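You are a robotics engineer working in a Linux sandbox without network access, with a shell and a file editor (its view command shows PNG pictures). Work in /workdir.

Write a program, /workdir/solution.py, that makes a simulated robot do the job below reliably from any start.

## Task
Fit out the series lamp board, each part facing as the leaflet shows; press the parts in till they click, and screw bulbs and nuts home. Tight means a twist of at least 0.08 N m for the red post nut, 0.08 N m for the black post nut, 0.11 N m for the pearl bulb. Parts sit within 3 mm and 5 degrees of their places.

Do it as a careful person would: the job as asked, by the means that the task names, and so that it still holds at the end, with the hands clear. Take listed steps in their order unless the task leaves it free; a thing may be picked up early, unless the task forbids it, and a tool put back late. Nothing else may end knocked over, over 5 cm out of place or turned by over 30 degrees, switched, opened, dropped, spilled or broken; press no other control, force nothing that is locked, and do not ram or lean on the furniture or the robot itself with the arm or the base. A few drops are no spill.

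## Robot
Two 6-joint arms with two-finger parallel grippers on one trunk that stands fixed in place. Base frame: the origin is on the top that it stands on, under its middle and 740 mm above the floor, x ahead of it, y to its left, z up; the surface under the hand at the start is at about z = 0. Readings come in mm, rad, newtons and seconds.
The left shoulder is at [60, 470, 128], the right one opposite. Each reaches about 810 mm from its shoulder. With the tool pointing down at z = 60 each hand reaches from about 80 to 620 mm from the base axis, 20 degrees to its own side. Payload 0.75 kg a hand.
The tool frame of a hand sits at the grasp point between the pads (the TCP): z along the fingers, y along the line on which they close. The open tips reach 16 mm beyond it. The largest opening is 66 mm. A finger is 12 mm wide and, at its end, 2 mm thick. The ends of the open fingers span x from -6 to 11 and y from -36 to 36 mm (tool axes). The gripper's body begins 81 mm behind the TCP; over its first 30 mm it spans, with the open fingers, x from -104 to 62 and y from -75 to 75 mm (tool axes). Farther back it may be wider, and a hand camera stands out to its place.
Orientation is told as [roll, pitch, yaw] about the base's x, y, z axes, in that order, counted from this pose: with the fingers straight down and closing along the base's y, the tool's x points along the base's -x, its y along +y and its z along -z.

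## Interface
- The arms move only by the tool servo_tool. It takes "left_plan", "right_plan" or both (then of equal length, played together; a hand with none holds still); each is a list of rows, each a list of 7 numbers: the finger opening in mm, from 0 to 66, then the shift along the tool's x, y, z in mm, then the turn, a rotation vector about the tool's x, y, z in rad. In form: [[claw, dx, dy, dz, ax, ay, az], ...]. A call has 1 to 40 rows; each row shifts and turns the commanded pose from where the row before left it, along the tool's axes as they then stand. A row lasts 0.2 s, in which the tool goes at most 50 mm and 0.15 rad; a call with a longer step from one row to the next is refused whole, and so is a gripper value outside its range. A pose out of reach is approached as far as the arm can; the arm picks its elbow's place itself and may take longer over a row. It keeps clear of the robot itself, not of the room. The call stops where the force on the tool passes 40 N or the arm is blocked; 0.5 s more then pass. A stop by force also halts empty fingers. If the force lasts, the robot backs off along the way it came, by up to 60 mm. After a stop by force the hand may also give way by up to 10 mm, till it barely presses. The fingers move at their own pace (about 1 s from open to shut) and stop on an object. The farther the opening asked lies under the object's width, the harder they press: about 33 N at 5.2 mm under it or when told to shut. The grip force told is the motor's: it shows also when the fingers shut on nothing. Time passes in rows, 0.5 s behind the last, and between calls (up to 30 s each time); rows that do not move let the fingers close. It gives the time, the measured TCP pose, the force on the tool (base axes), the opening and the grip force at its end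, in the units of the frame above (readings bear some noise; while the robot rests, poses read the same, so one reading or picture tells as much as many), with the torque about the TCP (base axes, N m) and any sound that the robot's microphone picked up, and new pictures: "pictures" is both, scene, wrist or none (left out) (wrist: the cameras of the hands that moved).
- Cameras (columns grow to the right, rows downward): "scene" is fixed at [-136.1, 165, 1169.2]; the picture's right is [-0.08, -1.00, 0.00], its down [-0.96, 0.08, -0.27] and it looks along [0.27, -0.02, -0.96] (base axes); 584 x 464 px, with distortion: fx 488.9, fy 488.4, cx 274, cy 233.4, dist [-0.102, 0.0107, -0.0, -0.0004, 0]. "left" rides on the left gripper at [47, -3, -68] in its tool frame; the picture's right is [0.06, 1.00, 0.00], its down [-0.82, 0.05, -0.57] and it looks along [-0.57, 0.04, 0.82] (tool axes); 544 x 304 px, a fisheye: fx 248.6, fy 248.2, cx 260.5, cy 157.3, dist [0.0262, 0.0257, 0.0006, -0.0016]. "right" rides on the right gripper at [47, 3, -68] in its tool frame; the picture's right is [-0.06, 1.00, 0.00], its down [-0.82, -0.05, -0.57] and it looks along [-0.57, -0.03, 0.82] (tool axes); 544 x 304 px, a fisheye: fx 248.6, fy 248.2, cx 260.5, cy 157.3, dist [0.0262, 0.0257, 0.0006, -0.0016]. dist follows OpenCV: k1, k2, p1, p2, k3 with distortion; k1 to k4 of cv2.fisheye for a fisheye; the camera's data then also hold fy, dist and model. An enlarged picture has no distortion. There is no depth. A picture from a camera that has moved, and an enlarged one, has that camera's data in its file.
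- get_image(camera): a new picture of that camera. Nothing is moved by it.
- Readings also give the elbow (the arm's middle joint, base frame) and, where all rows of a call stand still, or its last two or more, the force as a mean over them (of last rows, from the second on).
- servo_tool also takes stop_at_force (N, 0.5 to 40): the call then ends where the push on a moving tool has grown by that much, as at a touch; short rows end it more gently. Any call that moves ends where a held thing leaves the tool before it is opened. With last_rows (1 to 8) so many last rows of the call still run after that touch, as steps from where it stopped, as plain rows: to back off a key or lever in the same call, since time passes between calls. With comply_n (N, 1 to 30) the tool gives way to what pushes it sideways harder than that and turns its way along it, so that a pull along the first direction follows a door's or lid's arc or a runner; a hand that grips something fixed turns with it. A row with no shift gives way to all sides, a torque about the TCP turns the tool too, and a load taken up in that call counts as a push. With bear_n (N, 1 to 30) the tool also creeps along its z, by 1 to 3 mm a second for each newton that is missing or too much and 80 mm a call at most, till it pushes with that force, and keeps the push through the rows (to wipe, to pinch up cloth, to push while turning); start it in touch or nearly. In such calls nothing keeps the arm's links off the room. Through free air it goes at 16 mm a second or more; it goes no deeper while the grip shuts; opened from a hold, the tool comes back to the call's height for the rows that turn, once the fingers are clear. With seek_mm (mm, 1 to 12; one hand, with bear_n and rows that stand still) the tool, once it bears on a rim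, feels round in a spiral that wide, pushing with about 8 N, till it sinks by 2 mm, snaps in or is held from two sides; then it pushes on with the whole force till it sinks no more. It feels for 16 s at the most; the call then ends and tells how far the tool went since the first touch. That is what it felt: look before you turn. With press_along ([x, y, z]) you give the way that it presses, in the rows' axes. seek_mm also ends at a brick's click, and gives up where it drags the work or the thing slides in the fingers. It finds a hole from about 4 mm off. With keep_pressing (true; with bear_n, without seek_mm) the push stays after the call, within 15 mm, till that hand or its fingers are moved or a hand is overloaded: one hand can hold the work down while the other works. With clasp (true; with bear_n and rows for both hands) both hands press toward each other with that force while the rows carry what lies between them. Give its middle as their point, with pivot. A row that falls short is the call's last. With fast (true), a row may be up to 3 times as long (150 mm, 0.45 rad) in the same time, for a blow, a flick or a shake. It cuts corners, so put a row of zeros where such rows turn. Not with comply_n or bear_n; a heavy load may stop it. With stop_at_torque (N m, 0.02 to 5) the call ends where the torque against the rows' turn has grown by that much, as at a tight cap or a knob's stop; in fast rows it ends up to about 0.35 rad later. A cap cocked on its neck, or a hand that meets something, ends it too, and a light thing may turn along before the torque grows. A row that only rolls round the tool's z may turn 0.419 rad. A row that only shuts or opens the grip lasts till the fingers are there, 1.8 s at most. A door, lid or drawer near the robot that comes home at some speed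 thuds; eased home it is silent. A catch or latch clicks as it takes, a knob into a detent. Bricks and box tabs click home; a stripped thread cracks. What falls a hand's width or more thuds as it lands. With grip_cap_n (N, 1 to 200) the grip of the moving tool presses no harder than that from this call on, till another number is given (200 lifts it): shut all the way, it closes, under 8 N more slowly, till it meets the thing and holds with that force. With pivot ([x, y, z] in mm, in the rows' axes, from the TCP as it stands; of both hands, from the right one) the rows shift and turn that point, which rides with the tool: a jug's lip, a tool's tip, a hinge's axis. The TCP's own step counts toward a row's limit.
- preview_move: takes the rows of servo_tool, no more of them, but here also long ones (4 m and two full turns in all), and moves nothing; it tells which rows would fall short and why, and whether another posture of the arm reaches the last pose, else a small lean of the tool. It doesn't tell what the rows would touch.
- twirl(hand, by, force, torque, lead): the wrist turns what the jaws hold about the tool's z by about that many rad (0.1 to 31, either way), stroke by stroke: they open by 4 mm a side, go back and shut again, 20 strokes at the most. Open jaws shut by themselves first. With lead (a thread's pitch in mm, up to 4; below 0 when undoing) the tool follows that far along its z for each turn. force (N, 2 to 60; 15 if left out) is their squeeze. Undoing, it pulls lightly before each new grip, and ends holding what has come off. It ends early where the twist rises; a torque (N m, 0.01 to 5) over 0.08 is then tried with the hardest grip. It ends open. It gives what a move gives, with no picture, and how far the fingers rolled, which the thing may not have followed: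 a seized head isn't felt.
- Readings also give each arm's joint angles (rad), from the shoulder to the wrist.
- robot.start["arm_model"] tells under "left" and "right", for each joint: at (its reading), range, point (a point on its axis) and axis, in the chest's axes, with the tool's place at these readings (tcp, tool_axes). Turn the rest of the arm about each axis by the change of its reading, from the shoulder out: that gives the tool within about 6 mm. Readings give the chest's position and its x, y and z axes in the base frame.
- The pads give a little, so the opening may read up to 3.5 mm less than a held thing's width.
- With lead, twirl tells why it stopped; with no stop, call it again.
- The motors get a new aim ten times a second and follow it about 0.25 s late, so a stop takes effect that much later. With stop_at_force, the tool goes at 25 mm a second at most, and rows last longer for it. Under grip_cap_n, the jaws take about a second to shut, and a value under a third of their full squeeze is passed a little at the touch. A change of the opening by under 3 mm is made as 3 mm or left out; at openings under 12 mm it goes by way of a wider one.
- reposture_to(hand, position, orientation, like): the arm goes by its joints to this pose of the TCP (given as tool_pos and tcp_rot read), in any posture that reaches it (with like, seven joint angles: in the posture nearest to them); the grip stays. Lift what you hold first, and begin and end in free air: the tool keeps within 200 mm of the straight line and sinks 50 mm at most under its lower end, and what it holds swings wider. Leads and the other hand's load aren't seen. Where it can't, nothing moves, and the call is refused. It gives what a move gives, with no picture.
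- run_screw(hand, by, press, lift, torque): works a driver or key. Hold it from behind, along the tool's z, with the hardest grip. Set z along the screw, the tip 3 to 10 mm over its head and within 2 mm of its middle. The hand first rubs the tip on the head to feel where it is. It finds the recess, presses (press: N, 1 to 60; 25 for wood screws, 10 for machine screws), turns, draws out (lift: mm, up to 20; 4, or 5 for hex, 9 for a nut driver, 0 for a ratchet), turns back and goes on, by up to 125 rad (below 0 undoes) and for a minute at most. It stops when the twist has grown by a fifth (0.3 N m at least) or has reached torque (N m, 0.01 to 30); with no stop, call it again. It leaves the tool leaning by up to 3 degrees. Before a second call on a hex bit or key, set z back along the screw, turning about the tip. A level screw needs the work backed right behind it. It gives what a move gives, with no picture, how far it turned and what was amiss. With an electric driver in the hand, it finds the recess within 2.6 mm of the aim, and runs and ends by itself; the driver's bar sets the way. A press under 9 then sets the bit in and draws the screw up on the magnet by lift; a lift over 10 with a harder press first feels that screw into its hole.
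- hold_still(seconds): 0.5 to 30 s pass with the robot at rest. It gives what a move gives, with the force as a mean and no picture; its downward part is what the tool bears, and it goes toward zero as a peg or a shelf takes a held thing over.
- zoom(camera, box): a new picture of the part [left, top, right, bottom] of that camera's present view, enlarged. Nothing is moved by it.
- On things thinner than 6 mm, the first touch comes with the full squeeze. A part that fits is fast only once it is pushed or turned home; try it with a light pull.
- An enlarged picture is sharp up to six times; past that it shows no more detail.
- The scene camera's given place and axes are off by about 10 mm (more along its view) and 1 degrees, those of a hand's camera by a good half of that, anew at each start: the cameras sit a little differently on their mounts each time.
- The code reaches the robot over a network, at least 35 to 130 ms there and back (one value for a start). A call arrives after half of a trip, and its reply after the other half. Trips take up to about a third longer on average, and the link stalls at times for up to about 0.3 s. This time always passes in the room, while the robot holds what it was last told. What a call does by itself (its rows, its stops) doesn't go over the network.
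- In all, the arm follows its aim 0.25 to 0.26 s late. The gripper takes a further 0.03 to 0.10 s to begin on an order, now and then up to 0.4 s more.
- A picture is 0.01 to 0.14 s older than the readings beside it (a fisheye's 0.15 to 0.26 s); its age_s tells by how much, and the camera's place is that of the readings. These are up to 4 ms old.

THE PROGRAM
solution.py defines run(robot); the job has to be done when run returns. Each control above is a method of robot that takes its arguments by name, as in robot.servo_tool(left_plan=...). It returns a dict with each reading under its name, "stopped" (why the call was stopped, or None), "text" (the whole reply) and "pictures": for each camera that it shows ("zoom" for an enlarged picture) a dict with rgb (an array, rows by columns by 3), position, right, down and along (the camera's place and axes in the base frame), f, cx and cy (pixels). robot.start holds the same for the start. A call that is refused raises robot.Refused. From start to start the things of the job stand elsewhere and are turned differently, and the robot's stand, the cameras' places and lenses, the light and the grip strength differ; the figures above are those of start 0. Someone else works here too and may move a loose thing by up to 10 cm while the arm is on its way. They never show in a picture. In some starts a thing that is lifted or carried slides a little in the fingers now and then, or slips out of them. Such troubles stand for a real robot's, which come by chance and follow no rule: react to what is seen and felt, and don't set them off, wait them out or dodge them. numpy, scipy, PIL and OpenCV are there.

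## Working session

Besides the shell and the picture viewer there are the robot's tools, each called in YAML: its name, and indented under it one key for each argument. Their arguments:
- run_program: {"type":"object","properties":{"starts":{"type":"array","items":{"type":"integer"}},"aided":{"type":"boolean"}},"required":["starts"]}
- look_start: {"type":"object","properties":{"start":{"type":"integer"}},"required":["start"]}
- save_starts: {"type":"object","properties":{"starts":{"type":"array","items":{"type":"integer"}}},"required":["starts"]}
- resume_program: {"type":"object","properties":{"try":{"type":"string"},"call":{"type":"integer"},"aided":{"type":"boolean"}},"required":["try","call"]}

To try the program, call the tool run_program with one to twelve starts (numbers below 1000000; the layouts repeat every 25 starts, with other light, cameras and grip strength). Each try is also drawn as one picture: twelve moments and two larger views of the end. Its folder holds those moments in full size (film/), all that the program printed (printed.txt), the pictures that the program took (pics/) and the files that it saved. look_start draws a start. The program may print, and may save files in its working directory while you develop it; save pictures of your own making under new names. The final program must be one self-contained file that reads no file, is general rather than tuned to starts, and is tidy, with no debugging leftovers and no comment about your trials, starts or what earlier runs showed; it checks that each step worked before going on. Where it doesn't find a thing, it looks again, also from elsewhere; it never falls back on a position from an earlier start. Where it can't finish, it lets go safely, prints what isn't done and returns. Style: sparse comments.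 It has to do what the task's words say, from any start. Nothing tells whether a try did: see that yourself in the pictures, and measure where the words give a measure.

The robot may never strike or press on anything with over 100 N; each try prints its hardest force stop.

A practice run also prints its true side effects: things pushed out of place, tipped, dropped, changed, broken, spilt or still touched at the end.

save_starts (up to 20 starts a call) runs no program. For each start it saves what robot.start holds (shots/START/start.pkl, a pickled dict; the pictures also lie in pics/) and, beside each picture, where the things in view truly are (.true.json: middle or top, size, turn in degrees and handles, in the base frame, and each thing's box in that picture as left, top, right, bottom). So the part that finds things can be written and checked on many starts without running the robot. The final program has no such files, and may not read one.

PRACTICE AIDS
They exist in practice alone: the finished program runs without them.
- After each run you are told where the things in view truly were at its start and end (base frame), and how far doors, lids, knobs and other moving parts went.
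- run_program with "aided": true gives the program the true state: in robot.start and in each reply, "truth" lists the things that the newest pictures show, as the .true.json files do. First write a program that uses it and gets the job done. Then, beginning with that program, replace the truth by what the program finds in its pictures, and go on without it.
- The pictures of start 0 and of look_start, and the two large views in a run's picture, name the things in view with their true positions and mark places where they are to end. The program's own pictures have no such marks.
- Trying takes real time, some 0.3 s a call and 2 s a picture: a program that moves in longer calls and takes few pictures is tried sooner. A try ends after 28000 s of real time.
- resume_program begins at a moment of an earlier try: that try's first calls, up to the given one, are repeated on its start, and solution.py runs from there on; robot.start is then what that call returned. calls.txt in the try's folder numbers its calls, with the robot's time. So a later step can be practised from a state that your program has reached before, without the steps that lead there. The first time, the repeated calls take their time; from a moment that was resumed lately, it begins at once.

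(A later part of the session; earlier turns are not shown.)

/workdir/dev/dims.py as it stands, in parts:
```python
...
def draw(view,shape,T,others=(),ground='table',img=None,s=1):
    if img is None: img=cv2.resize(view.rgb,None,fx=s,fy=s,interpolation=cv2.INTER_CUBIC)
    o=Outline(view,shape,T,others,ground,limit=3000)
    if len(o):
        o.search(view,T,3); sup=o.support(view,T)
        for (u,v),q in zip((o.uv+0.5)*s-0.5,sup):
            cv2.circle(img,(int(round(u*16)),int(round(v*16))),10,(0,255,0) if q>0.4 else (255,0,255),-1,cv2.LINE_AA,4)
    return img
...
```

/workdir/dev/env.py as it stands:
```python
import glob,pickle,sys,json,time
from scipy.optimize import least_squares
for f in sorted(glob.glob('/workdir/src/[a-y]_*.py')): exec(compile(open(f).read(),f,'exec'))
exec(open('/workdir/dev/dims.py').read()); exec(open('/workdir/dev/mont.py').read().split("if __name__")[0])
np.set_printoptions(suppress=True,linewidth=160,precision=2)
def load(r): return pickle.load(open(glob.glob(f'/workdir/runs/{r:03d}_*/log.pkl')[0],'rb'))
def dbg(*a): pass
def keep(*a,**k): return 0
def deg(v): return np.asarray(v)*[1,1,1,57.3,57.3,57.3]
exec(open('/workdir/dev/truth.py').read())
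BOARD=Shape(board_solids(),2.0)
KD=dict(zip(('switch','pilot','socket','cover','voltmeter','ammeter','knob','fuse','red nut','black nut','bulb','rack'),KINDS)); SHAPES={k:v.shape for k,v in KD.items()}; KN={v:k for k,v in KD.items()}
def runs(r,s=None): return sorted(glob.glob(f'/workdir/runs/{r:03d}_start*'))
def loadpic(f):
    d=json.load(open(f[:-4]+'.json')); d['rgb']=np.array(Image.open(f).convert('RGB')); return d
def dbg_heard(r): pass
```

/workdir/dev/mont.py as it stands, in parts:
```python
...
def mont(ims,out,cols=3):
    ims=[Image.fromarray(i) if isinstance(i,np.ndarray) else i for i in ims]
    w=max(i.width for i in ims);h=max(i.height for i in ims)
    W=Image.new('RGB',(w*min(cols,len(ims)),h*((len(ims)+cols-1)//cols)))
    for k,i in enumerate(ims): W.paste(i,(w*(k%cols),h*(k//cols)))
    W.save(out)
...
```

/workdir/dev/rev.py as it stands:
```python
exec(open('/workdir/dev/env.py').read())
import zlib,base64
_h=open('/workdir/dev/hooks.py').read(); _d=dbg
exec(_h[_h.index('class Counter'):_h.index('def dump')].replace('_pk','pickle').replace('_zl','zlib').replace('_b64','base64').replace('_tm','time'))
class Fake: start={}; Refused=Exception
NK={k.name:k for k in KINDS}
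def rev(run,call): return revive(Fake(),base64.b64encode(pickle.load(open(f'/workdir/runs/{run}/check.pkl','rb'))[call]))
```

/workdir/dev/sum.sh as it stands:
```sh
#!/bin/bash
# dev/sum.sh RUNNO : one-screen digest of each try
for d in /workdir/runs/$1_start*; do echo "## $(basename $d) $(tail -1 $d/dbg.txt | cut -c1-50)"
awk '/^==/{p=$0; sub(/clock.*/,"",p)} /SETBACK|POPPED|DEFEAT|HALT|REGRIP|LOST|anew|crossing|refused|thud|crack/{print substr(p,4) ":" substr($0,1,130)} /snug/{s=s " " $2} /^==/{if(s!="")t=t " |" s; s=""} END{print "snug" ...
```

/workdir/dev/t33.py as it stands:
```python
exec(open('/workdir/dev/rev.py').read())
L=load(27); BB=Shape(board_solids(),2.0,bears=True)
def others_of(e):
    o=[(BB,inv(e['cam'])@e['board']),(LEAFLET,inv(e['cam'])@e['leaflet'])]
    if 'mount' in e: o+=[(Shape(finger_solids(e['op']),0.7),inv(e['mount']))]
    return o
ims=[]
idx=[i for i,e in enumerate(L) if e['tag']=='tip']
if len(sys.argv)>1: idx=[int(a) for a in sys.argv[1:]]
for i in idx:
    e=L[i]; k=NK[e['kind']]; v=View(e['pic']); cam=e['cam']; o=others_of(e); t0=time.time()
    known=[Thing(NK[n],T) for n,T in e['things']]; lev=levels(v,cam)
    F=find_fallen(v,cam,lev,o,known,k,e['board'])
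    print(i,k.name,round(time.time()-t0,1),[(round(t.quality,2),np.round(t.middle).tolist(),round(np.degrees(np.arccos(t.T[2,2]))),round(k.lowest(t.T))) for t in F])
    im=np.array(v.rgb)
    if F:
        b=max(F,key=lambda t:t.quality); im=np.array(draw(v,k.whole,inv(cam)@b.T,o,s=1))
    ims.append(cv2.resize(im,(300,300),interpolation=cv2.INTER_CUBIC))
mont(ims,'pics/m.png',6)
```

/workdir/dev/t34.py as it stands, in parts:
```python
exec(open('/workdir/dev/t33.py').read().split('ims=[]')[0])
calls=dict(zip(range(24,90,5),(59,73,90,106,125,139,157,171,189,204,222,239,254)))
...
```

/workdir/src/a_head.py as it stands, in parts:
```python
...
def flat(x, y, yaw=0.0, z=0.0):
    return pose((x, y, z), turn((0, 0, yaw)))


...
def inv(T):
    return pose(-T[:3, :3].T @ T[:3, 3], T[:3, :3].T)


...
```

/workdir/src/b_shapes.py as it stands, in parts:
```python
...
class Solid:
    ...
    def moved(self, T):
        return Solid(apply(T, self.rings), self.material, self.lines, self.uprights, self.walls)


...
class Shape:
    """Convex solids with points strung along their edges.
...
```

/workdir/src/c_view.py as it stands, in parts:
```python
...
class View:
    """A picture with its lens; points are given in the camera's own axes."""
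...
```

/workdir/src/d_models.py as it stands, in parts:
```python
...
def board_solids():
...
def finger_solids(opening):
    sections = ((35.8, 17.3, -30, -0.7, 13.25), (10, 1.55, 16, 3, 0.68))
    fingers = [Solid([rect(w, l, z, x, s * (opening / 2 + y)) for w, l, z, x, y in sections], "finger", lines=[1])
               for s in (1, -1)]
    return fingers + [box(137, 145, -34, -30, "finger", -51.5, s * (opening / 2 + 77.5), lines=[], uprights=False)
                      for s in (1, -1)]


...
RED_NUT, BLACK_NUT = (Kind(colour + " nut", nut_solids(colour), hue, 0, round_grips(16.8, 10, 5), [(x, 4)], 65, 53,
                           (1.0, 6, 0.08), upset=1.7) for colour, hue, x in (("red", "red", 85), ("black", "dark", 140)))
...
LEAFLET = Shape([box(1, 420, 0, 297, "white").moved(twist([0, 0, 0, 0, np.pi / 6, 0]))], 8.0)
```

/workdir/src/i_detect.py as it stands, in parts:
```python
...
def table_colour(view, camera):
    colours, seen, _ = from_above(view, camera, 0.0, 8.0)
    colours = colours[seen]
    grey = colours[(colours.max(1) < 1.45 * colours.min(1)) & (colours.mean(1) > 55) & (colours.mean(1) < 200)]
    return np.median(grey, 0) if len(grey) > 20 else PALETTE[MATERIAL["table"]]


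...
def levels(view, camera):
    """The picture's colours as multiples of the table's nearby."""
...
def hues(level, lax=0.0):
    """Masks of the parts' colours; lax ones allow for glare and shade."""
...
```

run_program:
  starts: [6,8,9,10,11,12]

```text
start 6: the program ran to its end; ended at 1270 s after 607 calls; force stops 1, the hardest at 43 N; side effects: none; picture: runs/030_start6/film.png
truly, at the start (base frame, mm): series lamp board middle [264.0, -66.0, 38.0], turned 22.0 degrees; switch module middle [224.0, 313.0, 14.0], turned -174.0 degrees; switch module middle [36.0, 234.0, 14.0], turned 111.0 degrees; switch module middle [289.0, 169.0, 14.0], turned 28.0 degrees; pilot lamp module middle [219.0, 244.0, 13.0], turned -94.0 degrees; three-pin module middle [422.0, 199.0, 12.0], turned -84.0 degrees; cover plate middle [405.0, 346.0, 5.0], turned 91.0 degrees; round voltmeter middle [295.0, -496.0, 13.0], turned -152.0 degrees; square ammeter middle [249.0, -393.0, 13.0], turned 39.0 degrees; fuse carrier middle [558.0, 258.0, 15.0], turned 51.0 degrees; fuse carrier middle [193.0, 133.0, 15.0], turned -41.0 degrees; pointer knob middle [456.0, -513.0, 9.0], turned -103.0 degrees; red post nut middle [620.0, -347.0, 9.0], turned 0.0 degrees; black post nut middle [169.0, -398.0, 9.0], turned 46.0 degrees; pearl bulb middle [491.0, -348.0, 38.0], turned -10.0 degrees; pearl bulb middle [297.0, -290.0, 38.0], turned 21.0 degrees
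truly, at the end (base frame, mm): series lamp board middle [264.0, -68.0, 38.0], turned 22.0 degrees; switch module middle [187.0, -166.0, 51.0], turned 22.0 degrees; switch module middle [213.0, -155.0, 51.0], turned 22.0 degrees; switch module middle [161.0, -176.0, 51.0], turned 22.0 degrees; pilot lamp module middle [239.0, -144.0, 50.0], turned -158.0 degrees; three-pin module middle [275.0, -130.0, 49.0], turned 22.0 degrees; cover plate middle [224.0, -151.0, 53.0], turned 22.0 degrees; round voltmeter middle [303.0, 16.0, 49.0], turned 23.0 degrees; square ammeter middle [368.0, 42.0, 49.0], turned 22.0 degrees; fuse carrier middle [206.0, -87.0, 66.0], turned 21.0 degrees; fuse carrier middle [137.0, -115.0, 66.0], turned 21.0 degrees; pointer knob middle [281.0, -57.0, 57.0], turned 22.0 degrees; red post nut middle [341.0, -33.0, 62.0], turned 49.0 degrees; pearl bulb middle [491.0, -348.0, 38.0], turned -10.0 degrees; pearl bulb middle [297.0, -290.0, 38.0], turned 21.0 degrees; bulb rack middle [395.0, -390.0, 11.0], turned -90.0 degrees
aborted
setbacks 12
real 1531 in calls 1340

start 8: the program ran to its end; ended at 1343 s after 743 calls; force stops 1, the hardest at 44 N; side effects: none; picture: runs/030_start8/film.png
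truly, at the start (base frame, mm): series lamp board middle [196.0, 53.0, 38.0], turned -93.0 degrees; switch module middle [464.0, 265.0, 14.0], turned 0.0 degrees; switch module middle [229.0, 271.0, 14.0], turned 99.0 degrees; switch module middle [244.0, 434.0, 14.0], turned 114.0 degrees; pilot lamp module middle [39.0, 314.0, 13.0], turned -159.0 degrees; three-pin module middle [459.0, 145.0, 12.0], turned -48.0 degrees; cover plate middle [377.0, 387.0, 5.0], turned -82.0 degrees; round voltmeter middle [424.0, 18.0, 13.0], turned 153.0 degrees; square ammeter middle [168.0, -358.0, 13.0], turned -93.0 degrees; fuse carrier middle [370.0, 124.0, 15.0], turned -73.0 degrees; fuse carrier middle [199.0, 365.0, 15.0], turned -123.0 degrees; pointer knob middle [219.0, -427.0, 9.0], turned 20.0 degrees; red post nut middle [200.0, -170.0, 9.0], turned -80.0 degrees; black post nut middle [326.0, -278.0, 9.0], turned -125.0 degrees; pearl bulb middle [368.0, -97.0, 38.0], turned -103.0 degrees; pearl bulb middle [504.0, -353.0, 38.0], turned -75.0 degrees
truly, at the end (base frame, mm): series lamp board middle [197.0, 51.0, 38.0], turned -95.0 degrees; switch module middle [147.0, 191.0, 51.0], turned -95.0 degrees; switch module middle [142.0, 135.0, 51.0], turned -95.0 degrees; switch module middle [145.0, 163.0, 51.0], turned -95.0 degrees; pilot lamp module middle [140.0, 107.0, 50.0], turned 85.0 degrees; three-pin module middle [136.0, 68.0, 49.0], turned -95.0 degrees; cover plate middle [141.0, 124.0, 53.0], turned -95.0 degrees; round voltmeter middle [254.0, -22.0, 49.0], turned -94.0 degrees; square ammeter middle [248.0, -92.0, 49.0], turned -95.0 degrees; fuse carrier middle [213.0, 185.0, 66.0], turned -95.0 degrees; fuse carrier middle [206.0, 110.0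, 66.0], turned -95.0 degrees; pointer knob middle [199.0, 31.0, 57.0], turned -94.0 degrees; red post nut middle [193.0, -34.0, 62.0], turned -109.0 degrees; black post nut middle [189.0, -89.0, 62.0], turned -83.0 degrees; pearl bulb middle [260.0, 46.0, 94.0], turned 94.0 degrees; pearl bulb middle [272.0, 185.0, 94.0], turned 121.0 degrees
Not done: the black nut at (140, 4) on the board: it doesn't get tight.
setbacks 0
real 1631 in calls 1534

start 9: the program ran to its end; ended at 240 s after 139 calls; force stops 0; side effects: none; picture: runs/030_start9/film.png
truly, at the start (base frame, mm): series lamp board middle [333.0, -45.0, 38.0], turned -86.0 degrees; switch module middle [190.0, 215.0, 14.0], turned 88.0 degrees; switch module middle [190.0, 443.0, 14.0], turned 93.0 degrees; switch module middle [124.0, 69.0, 14.0], turned 146.0 degrees; pilot lamp module middle [168.0, 284.0, 13.0], turned 90.0 degrees; three-pin module middle [538.0, 213.0, 12.0], turned -4.0 degrees; cover plate middle [391.0, 272.0, 5.0], turned -89.0 degrees; round voltmeter middle [158.0, -29.0, 13.0], turned 138.0 degrees; square ammeter middle [226.0, -355.0, 13.0], turned 132.0 degrees; fuse carrier middle [279.0, 239.0, 15.0], turned -153.0 degrees; fuse carrier middle [176.0, 336.0, 15.0], turned 156.0 degrees; pointer knob middle [70.0, -102.0, 9.0], turned -164.0 degrees; red post nut middle [290.0, -344.0, 9.0], turned 174.0 degrees; black post nut middle [488.0, -166.0, 9.0], turned 152.0 degrees; pearl bulb middle [342.0, -311.0, 38.0], turned 9.0 degrees; pearl bulb middle [490.0, -321.0, 38.0], turned 71.0 degrees
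truly, at the end (base frame, mm): series lamp board middle [333.0, -45.0, 38.0], turned -86.0 degrees; switch module middle [264.0, 58.0, 51.0], turned -86.0 degrees; switch module middle [190.0, 443.0, 14.0], turned 93.0 degrees; switch module middle [262.0, 86.0, 51.0], turned -86.0 degrees; pilot lamp module middle [168.0, 284.0, 13.0], turned 90.0 degrees; three-pin module middle [538.0, 213.0, 12.0], turned -4.0 degrees; cover plate middle [391.0, 272.0, 5.0], turned -89.0 degrees; round voltmeter middle [158.0, -29.0, 13.0], turned 138.0 degrees; square ammeter middle [226.0, -355.0, 13.0], turned 132.0 degrees; fuse carrier middle [279.0, 239.0, 15.0], turned -153.0 degrees; fuse carrier middle [176.0, 336.0, 15.0], turned 156.0 degrees; pointer knob middle [70.0, -102.0, 9.0], turned -164.0 degrees; red post nut middle [290.0, -344.0, 9.0], turned 174.0 degrees; black post nut middle [488.0, -166.0, 9.0], turned 152.0 degrees; pearl bulb middle [342.0, -311.0, 38.0], turned 9.0 degrees; pearl bulb middle [490.0, -321.0, 38.0], turned 71.0 degrees
aborted
setbacks 12
real 340 in calls 258

start 10: the program ran to its end; ended at 1348 s after 696 calls; force stops 0; side effects: none; picture: runs/030_start10/film.png
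truly, at the start (base frame, mm): series lamp board middle [368.0, 53.0, 38.0], turned 90.0 degrees; switch module middle [212.0, 66.0, 14.0], turned 26.0 degrees; switch module middle [32.0, 297.0, 14.0], turned -156.0 degrees; switch module middle [293.0, 457.0, 14.0], turned -140.0 degrees; pilot lamp module middle [217.0, 325.0, 13.0], turned -59.0 degrees; three-pin module middle [398.0, 477.0, 12.0], turned -135.0 degrees; cover plate middle [470.0, 352.0, 5.0], turned -12.0 degrees; round voltmeter middle [467.0, -198.0, 13.0], turned -12.0 degrees; square ammeter middle [198.0, -89.0, 13.0], turned 7.0 degrees; fuse carrier middle [45.0, 176.0, 15.0], turned 12.0 degrees; fuse carrier middle [222.0, 202.0, 15.0], turned -20.0 degrees; pointer knob middle [482.0, -305.0, 9.0], turned -60.0 degrees; red post nut middle [184.0, -387.0, 9.0], turned 160.0 degrees; black post nut middle [52.0, -136.0, 9.0], turned 116.0 degrees; pearl bulb middle [582.0, -300.0, 38.0], turned -57.0 degrees; pearl bulb middle [241.0, -336.0, 38.0], turned -77.0 degrees
truly, at the end (base frame, mm): series lamp board middle [367.0, 54.0, 38.0], turned 90.0 degrees; switch module middle [429.0, -81.0, 51.0], turned 90.0 degrees; switch module middle [429.0, -53.0, 51.0], turned 90.0 degrees; switch module middle [430.0, -25.0, 51.0], turned 90.0 degrees; pilot lamp module middle [430.0, 3.0, 50.0], turned -90.0 degrees; three-pin module middle [429.0, 42.0, 49.0], turned 90.0 degrees; cover plate middle [429.0, -14.0, 53.0], turned 90.0 degrees; round voltmeter middle [305.0, 122.0, 49.0], turned 90.0 degrees; square ammeter middle [305.0, 192.0, 49.0], turned 90.0 degrees; fuse carrier middle [363.0, -81.0, 66.0], turned -90.0 degrees; fuse carrier middle [363.0, -6.0, 66.0],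 turned -90.0 degrees; pointer knob middle [363.0, 74.0, 57.0], turned 94.0 degrees; red post nut middle [364.0, 139.0, 62.0], turned -134.0 degrees; black post nut middle [364.0, 194.0, 62.0], turned -154.0 degrees; pearl bulb middle [304.0, 54.0, 94.0], turned -170.0 degrees; pearl bulb middle [304.0, -16.0, 94.0], turned 150.0 degrees
setbacks 2
real 1571 in calls 1504

start 11: the program crashed; ended at 23 s after 7 calls; force stops 0; side effects: none; picture: runs/030_start11/film.png
truly, at the start (base frame, mm): series lamp board middle [325.0, 40.0, 38.0], turned -90.0 degrees; switch module middle [73.0, 176.0, 14.0], turned -94.0 degrees; switch module middle [242.0, 504.0, 14.0], turned -26.0 degrees; switch module middle [230.0, 335.0, 14.0], turned 3.0 degrees; pilot lamp module middle [346.0, 505.0, 13.0], turned 92.0 degrees; three-pin module middle [298.0, 378.0, 12.0], turned -160.0 degrees; cover plate middle [448.0, 410.0, 5.0], turned 8.0 degrees; round voltmeter middle [262.0, -220.0, 13.0], turned 48.0 degrees; square ammeter middle [120.0, 38.0, 13.0], turned 96.0 degrees; fuse carrier middle [465.0, 171.0, 15.0], turned -45.0 degrees; fuse carrier middle [107.0, 104.0, 15.0], turned 76.0 degrees; pointer knob middle [304.0, -367.0, 9.0], turned -120.0 degrees; red post nut middle [334.0, -170.0, 9.0], turned 72.0 degrees; black post nut middle [257.0, -392.0, 9.0], turned 52.0 degrees; pearl bulb middle [600.0, -245.0, 38.0], turned 28.0 degrees; pearl bulb middle [246.0, -338.0, 38.0], turned -6.0 degrees
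truly, at the end (base frame, mm): series lamp board middle [325.0, 40.0, 38.0], turned -90.0 degrees; switch module middle [73.0, 176.0, 14.0], turned -94.0 degrees; switch module middle [242.0, 504.0, 14.0], turned -26.0 degrees; switch module middle [230.0, 335.0, 14.0], turned 3.0 degrees; pilot lamp module middle [346.0, 505.0, 13.0], turned 92.0 degrees; three-pin module middle [298.0, 378.0, 12.0], turned -160.0 degrees; cover plate middle [448.0, 410.0, 5.0], turned 8.0 degrees; round voltmeter middle [262.0, -220.0, 13.0], turned 48.0 degrees; square ammeter middle [120.0, 38.0, 13.0], turned 96.0 degrees; fuse carrier middle [465.0, 171.0, 15.0], turned -45.0 degrees; fuse carrier middle [107.0, 104.0, 15.0], turned 76.0 degrees; pointer knob middle [304.0, -367.0, 9.0], turned -120.0 degrees; red post nut middle [334.0, -170.0, 9.0], turned 72.0 degrees; black post nut middle [257.0, -392.0, 9.0], turned 52.0 degrees; pearl bulb middle [600.0, -245.0, 38.0], turned 28.0 degrees; pearl bulb middle [246.0, -338.0, 38.0], turned -6.0 degrees
setbacks 0
real 22 in calls 19
Traceback (most recent call last):
  File "solution.py", line 2417, in run
    j.work(); checkpoint(j,'end')
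    ~~~~~~^^
  File "solution.py", line 2318, in work
    if self.persist(self.get_bearings, lambda: self.has_bearings, 3):
       ~~~~~~~~~~~~^^^^^^^^^^^^^^^^^^^^^^^^^^^^^^^^^^^^^^^^^^^^^^^^^
  File "solution.py", line 2292, in persist
    step()
    ~~~~^^
  File "solution.py", line 1760, in get_bearings
    self.calibrate(arm)
    ~~~~~~~~~~~~~~^^^^^
  File "solution.py", line 1730, in calibrate
    dbg("    first", fit.score, deg(untwist(inv(room.board) @ arm.camera @ fit.T)))
                                            ~~~^^^^^^^^^^^^
  File "solution.py", line 50, in inv
    return pose(-T[:3, :3].T @ T[:3, 3], T[:3, :3].T)
                 ~^^^^^^^^
TypeError: 'NoneType' object is not subscriptable

start 12: the program ran to its end; ended at 1322 s after 720 calls; force stops 0; side effects: none; picture: runs/030_start12/film.png
truly, at the start (base frame, mm): series lamp board middle [330.0, 42.0, 38.0], turned -92.0 degrees; switch module middle [245.0, 385.0, 14.0], turned 173.0 degrees; switch module middle [50.0, 225.0, 14.0], turned -169.0 degrees; switch module middle [130.0, 150.0, 14.0], turned 70.0 degrees; pilot lamp module middle [264.0, 515.0, 13.0], turned -148.0 degrees; three-pin module middle [263.0, 298.0, 12.0], turned 52.0 degrees; cover plate middle [524.0, 371.0, 5.0], turned 30.0 degrees; round voltmeter middle [134.0, 43.0, 13.0], turned -131.0 degrees; square ammeter middle [290.0, -389.0, 13.0], turned 101.0 degrees; fuse carrier middle [360.0, 305.0, 15.0], turned 34.0 degrees; fuse carrier middle [133.0, 217.0, 15.0], turned -3.0 degrees; pointer knob middle [176.0, -368.0, 9.0], turned -112.0 degrees; red post nut middle [106.0, -59.0, 9.0], turned -22.0 degrees; black post nut middle [497.0, 32.0, 9.0], turned 125.0 degrees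; pearl bulb middle [322.0, -185.0, 38.0], turned 161.0 degrees; pearl bulb middle [487.0, -227.0, 38.0], turned 28.0 degrees
truly, at the end (base frame, mm): series lamp board middle [329.0, 41.0, 38.0], turned -92.0 degrees; switch module middle [272.0, 150.0, 51.0], turned -92.0 degrees; switch module middle [272.0, 178.0, 51.0], turned -92.0 degrees; switch module middle [270.0, 122.0, 51.0], turned -92.0 degrees; pilot lamp module middle [269.0, 94.0, 50.0], turned 88.0 degrees; three-pin module middle [267.0, 55.0, 49.0], turned -92.0 degrees; cover plate middle [270.0, 111.0, 53.0], turned -92.0 degrees; round voltmeter middle [389.0, -30.0, 49.0], turned -92.0 degrees; square ammeter middle [386.0, -100.0, 49.0], turned -92.0 degrees; fuse carrier middle [335.0, 100.0, 66.0], turned 88.0 degrees; fuse carrier middle [338.0, 175.0, 66.0], turned 88.0 degrees; pointer knob middle [332.0, 20.0, 57.0], turned -92.0 degrees; red post nut middle [330.0, -45.0, 62.0], turned 5.0 degrees; black post nut middle [327.0, -99.0, 62.0], turned 82.0 degrees; pearl bulb middle [392.0, 38.0, 94.0], turned 43.0 degrees; pearl bulb middle [397.0, 178.0, 94.0], turned -46.0 degrees
setbacks 2
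real 1596 in calls 1486
```

```bash
cd /workdir && dev/sum.sh 030
```

```text
## 030_start10 == end call 696 clock 1348.20
switch module (-107, -62) call 63 : REGRIP 38.90
cover plate (-68, -62) call 174 : SETBACK it has been moved 
cover plate (-68, -62) call 174 : SETBACK it isn't where it was 
cover plate (-68, -62) call 174 : REGRIP 56.70
knob (20, 4) call 274 : REGRIP 24.80
snug | 0.18 0.17 0.17 0.25 0.16 0.19 0.23 0.34 | 0.21 0.18 0.19 0.21 0.24 | 0.23 0.29 | 0.31 0.67 | 0.24 0.25 0.25 0.26
## 030_start11 leaflet 0.65 [510.  45.   0.]
snug
## 030_start12 == end call 720 clock 1321.80
voltmeter (68, 63) call 194 : SETBACK it has been moved 
voltmeter (68, 63) call 194 : SETBACK it isn't where it was 
snug | 0.22 0.24 | 0.08 0.09 0.17 0.16 0.13 0.12 0.18 0.17 0.28 | 0.39 | 0.22 0.23 0.20 0.25 0.39 | 0.21 0.23 0.20 0.20 0.21 0.20 0.29 0.69
## 030_start6   SETBACK it isn't where it was 
pilot lamp module (-51, -62) call 160 : REGRIP 38.60
ammeter (138, 63) call 353 : REGRIP 47.20
black nut (140, 4) call 529 : HALT clock: 1017.4 | right hand out of reach, approached as far as the arm can: row 11 (row 11: joint 5 at its end (1 is at 
black nut (140, 4) call 529 : SETBACK it isn't where it was 
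snug | 0.08 0.15 0.20 0.09 0.22 0.12 0.24 0.26
## 030_start8 == end call 743 clock 1342.80
fuse carrier (-135, 4) call 329 : REGRIP 16.80
snug | 0.10 0.09 0.10 0.06 0.04 0.08 0.08 0.10 0.08 0.13 0.16 0.16 0.10 0.13 0.21 0.11 0.13 0.23 | 0.11 0.14 0.16 0.16 0.14 0.15 0.19 0.13 0.12 0.10 0.07 0.05 0.06 0.07 0.03 0.05 0.02 0.05 | 0.51 | 0.20 0.15 0.19 0.27 0.24 | 0.24 0.79
## 030_start9   SETBACK there is no way to bring it to its place
switch module (-79, -62) call 94 : SETBACK there is no way to bring it to its place 
snug
```

```bash
cd /workdir && cat runs/030_start11/dbg.txt; tail -60 runs/030_start9/dbg.txt | cut -c1-200 | head -40
```

```text
fingers 0.87 [ 3.57  0.2  -6.29 -0.17  0.2   0.29]
fingers 0.84 [ 2.42 -1.56 -6.02  0.01  0.31 -0.22]
board by scene 0.35
leaflet 0.65 [510.  45.   0.]
== switch module (-107, -62) call 71 clock 154.50
  route left fit [264.82  60.13] 7.57 lean 0 w 40 d 4.00 at [189.15 218.31] 88.55 end tilt 0.00 0.00
    part 27 0.82 0.82 [-1.09 -0.28  0.68 -0.02 -0.45  0.18]
    near 29 0.80 [ 0.14 -0.25 -0.48 -0.09 -0.2  -0.01]
      settled 0 [ 0.18  0.29 -0.64]
    grip 38.90 40 32.40
    held 30 0.67 0.67 [ 0.95  0.5  -1.3   0.13  0.21 -0.14]
    board 31 0.79 935 [ 0.1  -0.46  0.03  0.08 -0.07 -0.03]
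        lower [-0.45 -0.05 -3.41] False
        lower [0.16 0.66 0.09] False
      settled 0 [0.16 0.66 0.09]
    offered [ 0.64 -0.21 50.91  0.07  0.14  0.01]
        lower [ 0.38  0.05 -8.91] False
        lower [ 0.13  1.03 -7.61] False
        lower [-0.09  1.06 -5.91] False
        lower [-0.44  0.97 -3.51] False
        lower [-0.39  1.07 -2.22] False
        lower [-0.32  1.04 -2.21] True
        lower [-0.29  1.04 -2.2 ] True
      at [ 1.05  0.21 41.2   0.48 -1.01 -0.06]
      at [ 1.05  0.21 41.2   0.48 -1.01 -0.06]
      at [ 1.05  0.21 41.2   0.48 -1.01 -0.06]
      HEARD snap 186.60
      bear 24 [-2.7, 5.4, 24.2] clock: 186.6 | heard: snap
      at [ 1.79  0.86 36.59  0.54 -1.41 -0.03]
== switch module (-79, -62) call 94 clock 189.70
  SETBACK there is no way to bring it to its place 
    seen scene switch module 0.79 [187.16 447.5    0.  ] 93.17 tilt 0.00
  lacking [] 476
  SETBACK there is no way to bring it to its place 
    seen scene switch module 0.78 [187.16 447.51   0.  ] 93.15 tilt 0.00
  lacking [] 478
  SETBACK there is no way to bring it to its place 
    seen scene switch module 0.79 [187.16 447.51   0.  ] 93.16 tilt 0.00
  lacking [] 476
  SETBACK there is no way to bring it to its place 
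    seen scene switch module 0.79 [187.16 447.51   0.  ] 93.13 tilt 0.00
  lacking [] 477
  SETBACK there is no way to bring it to its place 
    seen scene switch module 0.78 [187.18 447.51   0.  ] 93.12 tilt 0.00
```

```bash
cd /workdir && awk '/== black nut/{p=1} /== bulb/{p=0} p' runs/030_start8/dbg.txt | grep -v "lower" | cut -c1-220 | head -90
```

```text
== black nut (140, 4) call 477 clock 846.30
  route right fit [212.34 -84.38] 0.61 lean 0 w 16.80 d 5 at [ 348.46 -274.52] 43.81 end tilt 0.00 0.00
    part 102 0.59 0.59 [ 2.39  0.21  0.19 -0.16 -0.84 -0.  ]
    near 104 0.44 [ 0.11 -0.02 -0.18  0.5  -0.96 -0.  ]
      settled 0 [-0.7   0.27 -0.62]
    grip 15.60 16.80 32.40
    held 105 0.61 0.61 [-1.15 -0.14  0.08  0.   -1.11 -0.  ]
    board 106 0.58 320 [ 1.31 -1.4   0.27 -0.04  0.03 -0.19]
      settled 3 [ 0.55 -0.5  -0.26]
    offered [ 0.22  0.71 68.26  0.14  0.74  0.07]
      at [ 0.57 -0.05 58.53  0.01  0.05  0.14]
      at [ 0.57 -0.05 58.53  0.01  0.05  0.14]
      at [ 0.57 -0.05 58.53  0.01  0.05  0.14]
      bear 5 [1.5, 5.2, 9.3] clock: 877.0 | stops so far: 1, the hardest at 44 N
      at [ 0.55  0.05 58.53  0.07 -0.01 -0.15]
      turned 2.71 left 34.99 [-0.5  -1.2  -0.13] 14.70 clock: 880.3 | stops so far: 1, the hardest at 44 N
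      back [-0.69 -0.15  3.67]
      settled 2 [-0.1  -0.07  0.06]
      shut 15.60 [-0.04 -0.26 -0.03]
      turned 5.67 left 29.32 [-0.08 -0.26 -0.25] 15.30 clock: 893.8 | stops so far: 1, the hardest at 44 N
      back [-0.18 -0.53  0.06]
      settled 0 [-0.18 -0.53  0.06]
      shut 15.90 [-0.18 -0.53  0.06]
      turned 5.69 left 23.64 [ 0.31 -0.47 -0.25] 15.90 clock: 903.7 | stops so far: 1, the hardest at 44 N
      back [ 0.01 -0.13 -0.15]
      settled 0 [ 0.01 -0.13 -0.15]
      shut 15.60 [ 0.19 -0.35 -0.15]
      turned 5.68 left 17.96 [ 0.19 -0.37 -0.05] 15.60 clock: 913.6 | stops so far: 1, the hardest at 44 N
      back [-0.25  0.06 -0.04]
      settled 0 [-0.25  0.06 -0.04]
      shut 14.70 [ 0.18 -0.16 -0.05]
      turned 5.70 left 12.26 [ 0.38 -0.18  0.05] 14.70 clock: 923.0 | stops so far: 1, the hardest at 44 N
      back [-0.27 -0.93  0.05]
      settled 0 [-0.27 -0.93  0.05]
      shut 15.30 [-0.27 -0.93  0.15]
      turned 5.68 left 6.58 [ 0.18 -1.58 -0.16] 14.70 clock: 932.3 | stops so far: 1, the hardest at 44 N
      back [0.23 0.7  0.35]
      settled 0 [0.23 0.7  0.35]
      shut 15.60 [0.77 0.49 0.34]
      turned 5.07 left 1.51 [0.05 0.4  0.24] 15.60 clock: 942.1 | stops so far: 1, the hardest at 44 N
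      turned 0.63 left 0.88 [0.45 0.5  0.24] 15.60 clock: 944.2 | stops so far: 1, the hardest at 44 N
      back [0.26 0.7  0.67]
      settled 0 [0.26 0.7  0.67]
      shut 15.90 [0.78 0.37 0.76]
      turned 1.02 left -0.13 [0.95 0.   0.79] 15.90 clock: 954.8 | stops so far: 1, the hardest at 44 N | stopped in row 13 (right hand): the torque grew by the amount asked; the commanded pose is now the measured one
      snug 0.11
      snug 0.14
      snug 0.16
      snug 0.16
      snug 0.14
      snug 0.15
      snug 0.19
      snug 0.13
      snug 0.12
      snug 0.10
      snug 0.07
      snug 0.05
      snug 0.06
      snug 0.07
      snug 0.03
      snug 0.05
      snug 0.02
      snug 0.05
      back [1.4  2.25 0.97]
      settled 1 [-0.09 -0.74 -2.34]
      shut 14.70 [-0.06 -0.83 -2.15]
      turned 1.79 left -1.93 [-9.7   7.1  -3.33] 0.00 clock: 987.8 | stops so far: 1, the hardest at 44 N | stopped in row 20 (right hand): the held thing left the tool; the commanded pose is now the measured one
```

```bash
cd /workdir && awk '/== black nut/{p=1} /== bulb/{p=0} p' runs/030_start6/dbg.txt | grep -v "lower" | cut -c1-220 | head -40; cat > /tmp/k.py <<'EOF'
exec(open('/workdir/dev/rev.py').read())
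L=pickle.load(open('runs/030_start11/log.pkl','rb')); ims=[L[0]['pic']['rgb']]
L=pickle.load(open('runs/030_start6/log.pkl','rb'))
P=[e for e in L if e['tag']=='part' and e['kind']=='black nut']
ims+=[e['pic']['rgb'] for e in P[:2]]
mont([cv2.resize(i,(int(i.shape[1]*520/i.shape[0]),520)) for i in ims],'pics/m.png',3)
EOF
python3 /tmp/k.py
```

```text
== black nut (140, 4) call 529 clock 1004.10
      preview every row is in reach
  route right relay [ 360. -220.] 122.61 lean 0.40 w 16.80 d 5 at [ 171.1  -402.04] 140.69 end tilt 0.00 0.40
    part 117 0.03 0.13 [ -4.82  -0.25 -14.29  -0.01  -0.01  -0.  ]
      HALT clock: 1017.4 | right hand out of reach, approached as far as the arm can: row 11 (row 11: joint 5 at its end (1 is at the shoulder); short by 5.0 mm and 0.0 rad) | stops so far: 1, the hardest at 43 N
    seen right black nut 0.45 [338.71  15.9   87.62] -62.48 tilt 118.91
  SETBACK it isn't where it was 
    seen right switch module 0.62 [555.17 160.93   0.  ] -59.57 tilt 0.00
    seen right black nut 0.43 [264.82 -22.77  55.77] -161.84 tilt 0.02
  SETBACK it isn't where it was 
    seen right black nut 0.51 [199.85 -45.33  54.22] -2.94 tilt 0.06
  SETBACK it isn't where it was 
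    seen right black nut 0.35 [128.94 -82.92  54.17] 137.45 tilt 47.25
  SETBACK it isn't where it was 
    seen right black nut 0.47 [190.45 -87.57  79.8 ] -158.30 tilt 89.95
  SETBACK it isn't where it was 
    seen right black nut 0.47 [231.55 -32.53  65.8 ] 135.73 tilt 38.01
  SETBACK it isn't where it was 
    seen right black nut 0.49 [309.4   -2.74  77.23] 26.16 tilt 90.05
  SETBACK it isn't where it was 
    seen right black nut 0.36 [264.81 -21.87  56.35] -38.67 tilt 0.01
  SETBACK it isn't where it was 
    seen right black nut 0.44 [323.87   5.85  82.2 ] 110.05 tilt 58.16
  SETBACK it isn't where it was 
    seen right black nut 0.38 [329.05  32.07  49.69] 114.69 tilt 67.65
  SETBACK it isn't where it was 
    seen left black nut 0.42 [ 506.28 -349.67    8.06] -130.66 tilt 73.54
    seen right black nut 0.41 [208.79 -81.13  74.96] -148.00 tilt 71.05
  SETBACK it isn't where it was 
    seen right black nut 0.50 [ 186.08 -108.78   78.84] -68.64 tilt 90.00
  SETBACK it isn't where it was 
```

View /workdir/pics/m.png

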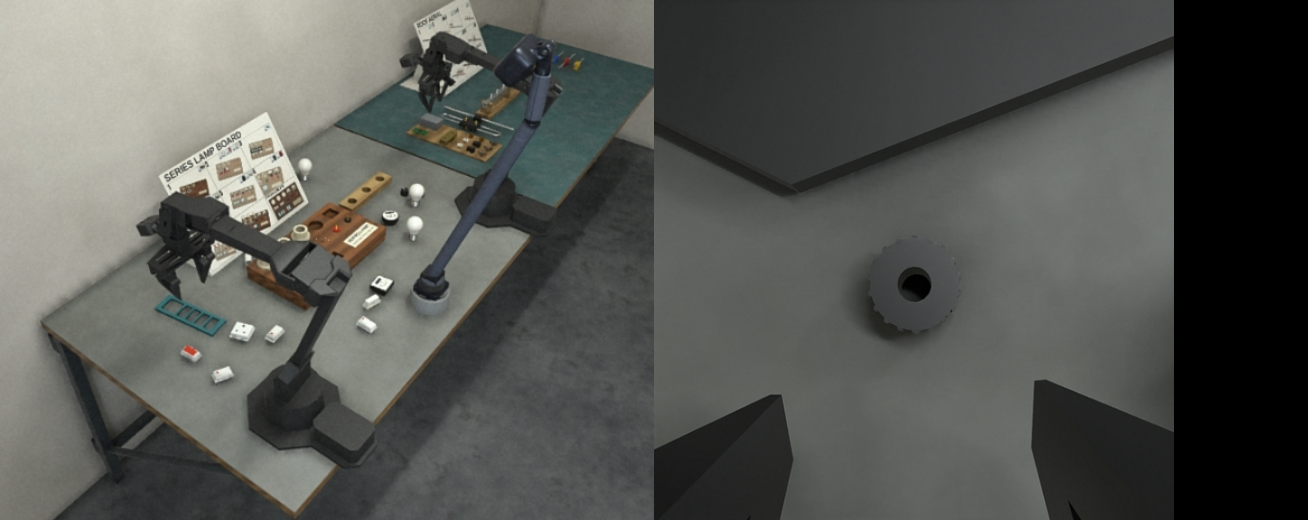

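```bash
cd /workdir && for d in runs/02[3-9]_* runs/030_*; do awk -v d=$(basename $d) '/^==/{if(l!="")printf "%s %s: %s\n", d,k,l; l=""; k=$2 $3} /turned/ && /stopped/{l=l " [stop left " $4 "]"} /snug/{l=l " " $2}' $d/dbg.txt; done | cut -c1-200; grep -h "peek" runs/0[12]*/dbg.txt | head -24 | cut -c1-70
```

```text
023_start4 rednut:  [stop left -0.17] [0.14,
023_start4 blacknut:  [stop left -0.44] [0.15,
023_start4 bulb(-70,:  [stop left 0.11] [0.27]
023_start4 bulb(-140,:  [stop left 12.28] [stop left -0.11] [0.2,
023_start5 rednut:  [stop left -0.23] [0.25]
023_start5 blacknut:  [stop left 0.06] [0.11,
023_start5 bulb(-70,:  [stop left 1.46] [stop left 0.04] [0.26]
023_start5 bulb(-140,:  [stop left 11.02] [stop left -0.00] [0.54]
023_start5 bulb(0,:  [stop left 13.71] [stop left 0.01] [0.46]
025_start6 rednut:  [stop left -0.44] 0.22 0.23
025_start7 rednut:  [stop left -0.24] 0.17 0.19 0.21 0.19 0.14 0.19 0.27
025_start7 blacknut:  [stop left -0.58] 0.17 0.14 0.19 0.17 0.15 0.29 0.28
025_start7 bulb(-70,:  [stop left 7.01] [stop left -2.27] 0.26 0.33
025_start7 bulb(-140,:  [stop left 14.94] [stop left -0.28] 0.38
025_start7 bulb(0,:  [stop left 14.82] [stop left 0.03] 0.51
028_start7 rednut:  [stop left -0.78] 0.11 0.14 0.11 0.15 0.18 0.13 0.14 0.14 0.16 0.15 0.20 0.21 0.23 0.29
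028_start7 blacknut:  [stop left -0.08] 0.12 0.10 0.15 0.12 0.16 0.14 0.18 0.16 0.16 0.24 0.26
030_start10 rednut:  [stop left 0.10] 0.18 0.17 0.17 0.25 0.16 0.19 0.23 0.34
030_start10 blacknut:  [stop left -0.36] 0.21 0.18 0.19 0.21 0.24
030_start10 bulb(-70,:  [stop left 0.15] 0.23 0.29
030_start10 bulb(-140,:  [stop left 13.32] [stop left -0.92] 0.31 0.67
030_start10 bulb(0,:  [stop left 0.15] 0.24 0.25 0.25 0.26
030_start12 rednut:  [stop left -1.22] 0.22 0.24
030_start12 blacknut:  [stop left -0.40] 0.08 0.09 0.17 0.16 0.13 0.12 0.18 0.17 0.28
030_start12 bulb(-70,:  [stop left 0.07] 0.39
030_start12 bulb(-140,:  [stop left 0.11] 0.22 0.23 0.20 0.25 0.39
030_start12 bulb(0,:  [stop left 0.20] 0.21 0.23 0.20 0.20 0.21 0.20 0.29 0.69
030_start6 rednut:  [stop left -0.31] 0.08 0.15 0.20 0.09 0.22 0.12 0.24 0.26
030_start8 rednut:  [stop left -0.31] 0.10 0.09 0.10 0.06 0.04 0.08 0.08 0.10 0.08 0.13 0.16 0.16 0.10 0.13 0.21 0.11 0.13 0.23
030_start8 blacknut:  [stop left -0.13] 0.11 0.14 0.16 0.16 0.14 0.15 0.19 0.13 0.12 0.10 0.07 0.05 0.06 0.07 0.03 0.05 0.02 0.05 [stop left -1.93]
030_start8 bulb(-70,:  [stop left 0.01] 0.51
030_start8 bulb(-140,:  [stop left 0.04] 0.20 0.15 0.19 0.27 0.24
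030_start8 bulb(0,:  [stop left 14.29] [stop left 3.73] [stop left -0.03] 0.24 0.79
        peek 9 tq [0.7, -0.38, 0.02] F [0.2, -1.5, -5.3] [('series', [
        peek 10 tq [-0.28, -0.11, 0.0] F [-4.6, 6.7, -5.4] [('series',
        peek 11 tq [0.12, 0.11, -0.04] F [2.4, -2.3, 2.6] [('series', 
        peek 12 tq [0.29, 0.09, -0.06] F [9.1, -13.4, 1.6] [('series',
        peek 13 tq [0.65, 0.11, 0.04] F [-2.6, 1.8, -4.9] [('series', 
        peek 14 tq [0.11, 0.15, 0.02] F [7.7, -10.9, 0.2] [('series', 
        peek 15 tq [0.3, 0.01, 0.08] F [-5.3, 7.4, -5.9] [('series', [
        peek 16 tq [0.31, 0.41, -0.11] F [3.0, -4.6, 1.0] [('series', 
        peek 26 tq [0.23, -0.06, 0.06] F [2.4, -3.3, -2.0] [('series',
        peek 27 tq [-0.01, 0.07, 0.03] F [3.4, -3.6, 0.2] [('series', 
        peek 28 tq [0.03, -0.14, -0.01] F [2.5, -3.9, -1.6] [('series'
        peek 29 tq [-0.17, -0.04, 0.03] F [0.8, 0.5, -3.3] [('series',
        peek 30 tq [0.07, -0.02, 0.02] F [2.6, -2.2, -0.2] [('series',
        peek 31 tq [-0.08, -0.07, 0.0] F [-2.0, 2.5, -2.7] [('series',
        peek 32 tq [-0.47, -0.3, -0.24] F [-2.0, 2.7, -0.7] [('series'
        peek 38 tq [0.01, 0.02, 0.0] F [3.2, 7.0, 5.4] [('series', [25
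        peek 39 tq [0.2, -0.12, 0.02] F [-0.9, -1.0, -4.9] [('series',
        peek 40 tq [0.19, -0.59, 0.06] F [-8.2, -16.6, -13.9] [('serie
        peek 41 tq [-0.23, 0.11, 0.01] F [11.7, 20.9, 3.1] [('series',
        peek 42 tq [0.0, -0.35, 0.05] F [-2.7, -5.4, -3.4] [('series',
        peek 43 tq [-0.19, 0.13, -0.04] F [10.2, 21.3, 2.0] [('series'
        peek 44 tq [-0.43, 0.43, 0.03] F [6.7, 9.9, 0.7] [('series', [
        peek 45 tq [-0.27, 0.14, -0.22] F [2.5, 5.8, 1.9] [('series', awk: fatal: cannot open file `runs/026_start6/dbg.txt' for reading: No such file or directory
```

```bash
cd /workdir && cat > /tmp/k.py <<'EOF'
exec(open('/workdir/dev/t33.py').read().split('ims=[]')[0].replace('L=load(27)',''))
L=pickle.load(open('runs/030_start6/log.pkl','rb')); ims=[]
for i in (117,118,119):
    e=L[i]; print(e['tag']); v=View(e['pic']); cam=e['cam']; o=others_of(e); k=BLACK_NUT; P=L[117]['P']
    im=np.array(draw(v,k.shape,inv(cam)@P,o,s=1)); ims.append(im)
    lev=levels(v,cam); print(table_colour(v,cam)); ims.append((hues(lev)['dark']*255).astype(np.uint8)[...,None].repeat(3,2))
mont([cv2.resize(i,(450,450)) for i in ims],'pics/m.png',4)
EOF
python3 /tmp/k.py
```

```text
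Traceback (most recent call last):
  File "/tmp/k.py", line 1, in <module>
    exec(open('/workdir/dev/t33.py').read().split('ims=[]')[0].replace('L=load(27)',''))
    ~~~~^^^^^^^^^^^^^^^^^^^^^^^^^^^^^^^^^^^^^^^^^^^^^^^^^^^^^^^^^^^^^^^^^^^^^^^^^^^^^^^^
  File "<string>", line 2
    ; BB=Shape(board_solids(),2.0,bears=True)
    ^
SyntaxError: invalid syntax
```

View /workdir/pics/m.png

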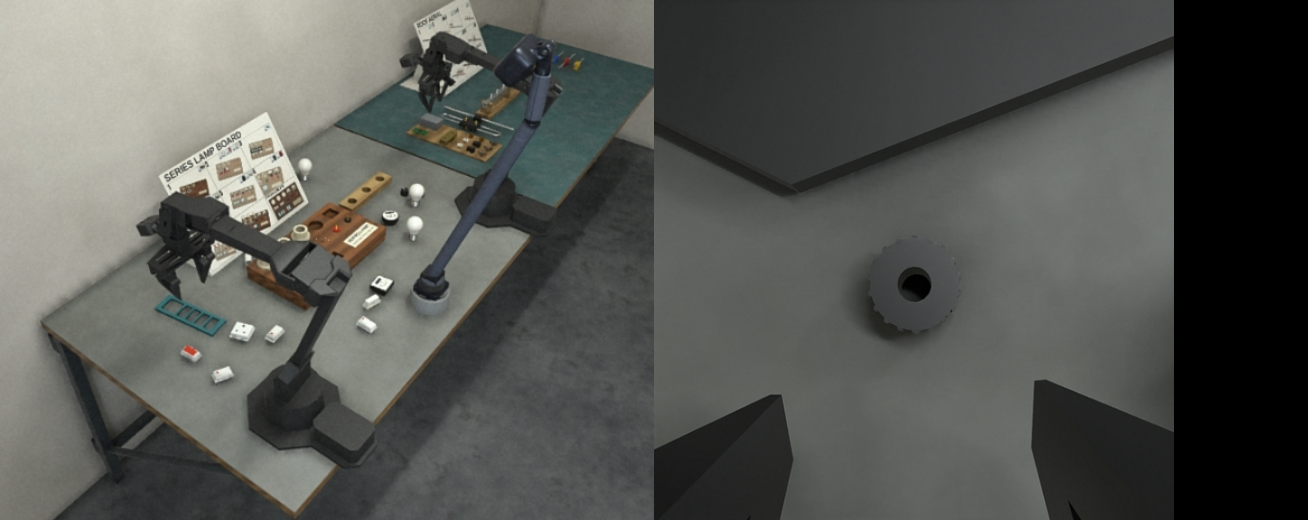

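```bash
cd /workdir && cat >> dev/rev.py <<'EOF'
def shape_of(e):
    S=board_solids()
    for k,p in e.get('fitted',[]): S+=[s.moved(flat(*p,0,NK[k].seat)) for s in NK[k].shape.solids]
    return Shape(S,2.0,bears=True)
def others_of(e):
    o=[(shape_of(e),inv(e['cam'])@e['board'])]+([(LEAFLET,inv(e['cam'])@e['leaflet'])] if e.get('leaflet') is not None else [])
    if e.get('mount') is not None: o+=[(Shape(finger_solids(e['op']),0.7),inv(e['mount']))]
    return o
def log(run): return pickle.load(open(f'/workdir/runs/{run}/log.pkl','rb'))
EOF
cat > /tmp/k.py <<'EOF'
exec(open('/workdir/dev/rev.py').read())
L=log('030_start6'); ims=[]
for i in (117,119):
    e=L[i]; print(e['tag']); v=View(e['pic']); cam=e['cam']; o=others_of(e); k=BLACK_NUT; P=L[117]['P']
    im=np.array(draw(v,k.shape,inv(cam)@P,o,s=1)); ims.append(im)
    lev=levels(v,cam); print(table_colour(v,cam)); ims.append((hues(lev)['dark']*255).astype(np.uint8)[...,None].repeat(3,2))
mont([cv2.resize(i,(450,450)) for i in ims],'pics/m.png',4)
EOF
python3 /tmp/k.py
```

```text
part
[93.34 95.67 91.44]
scan
[101.88 104.9  100.23]
```

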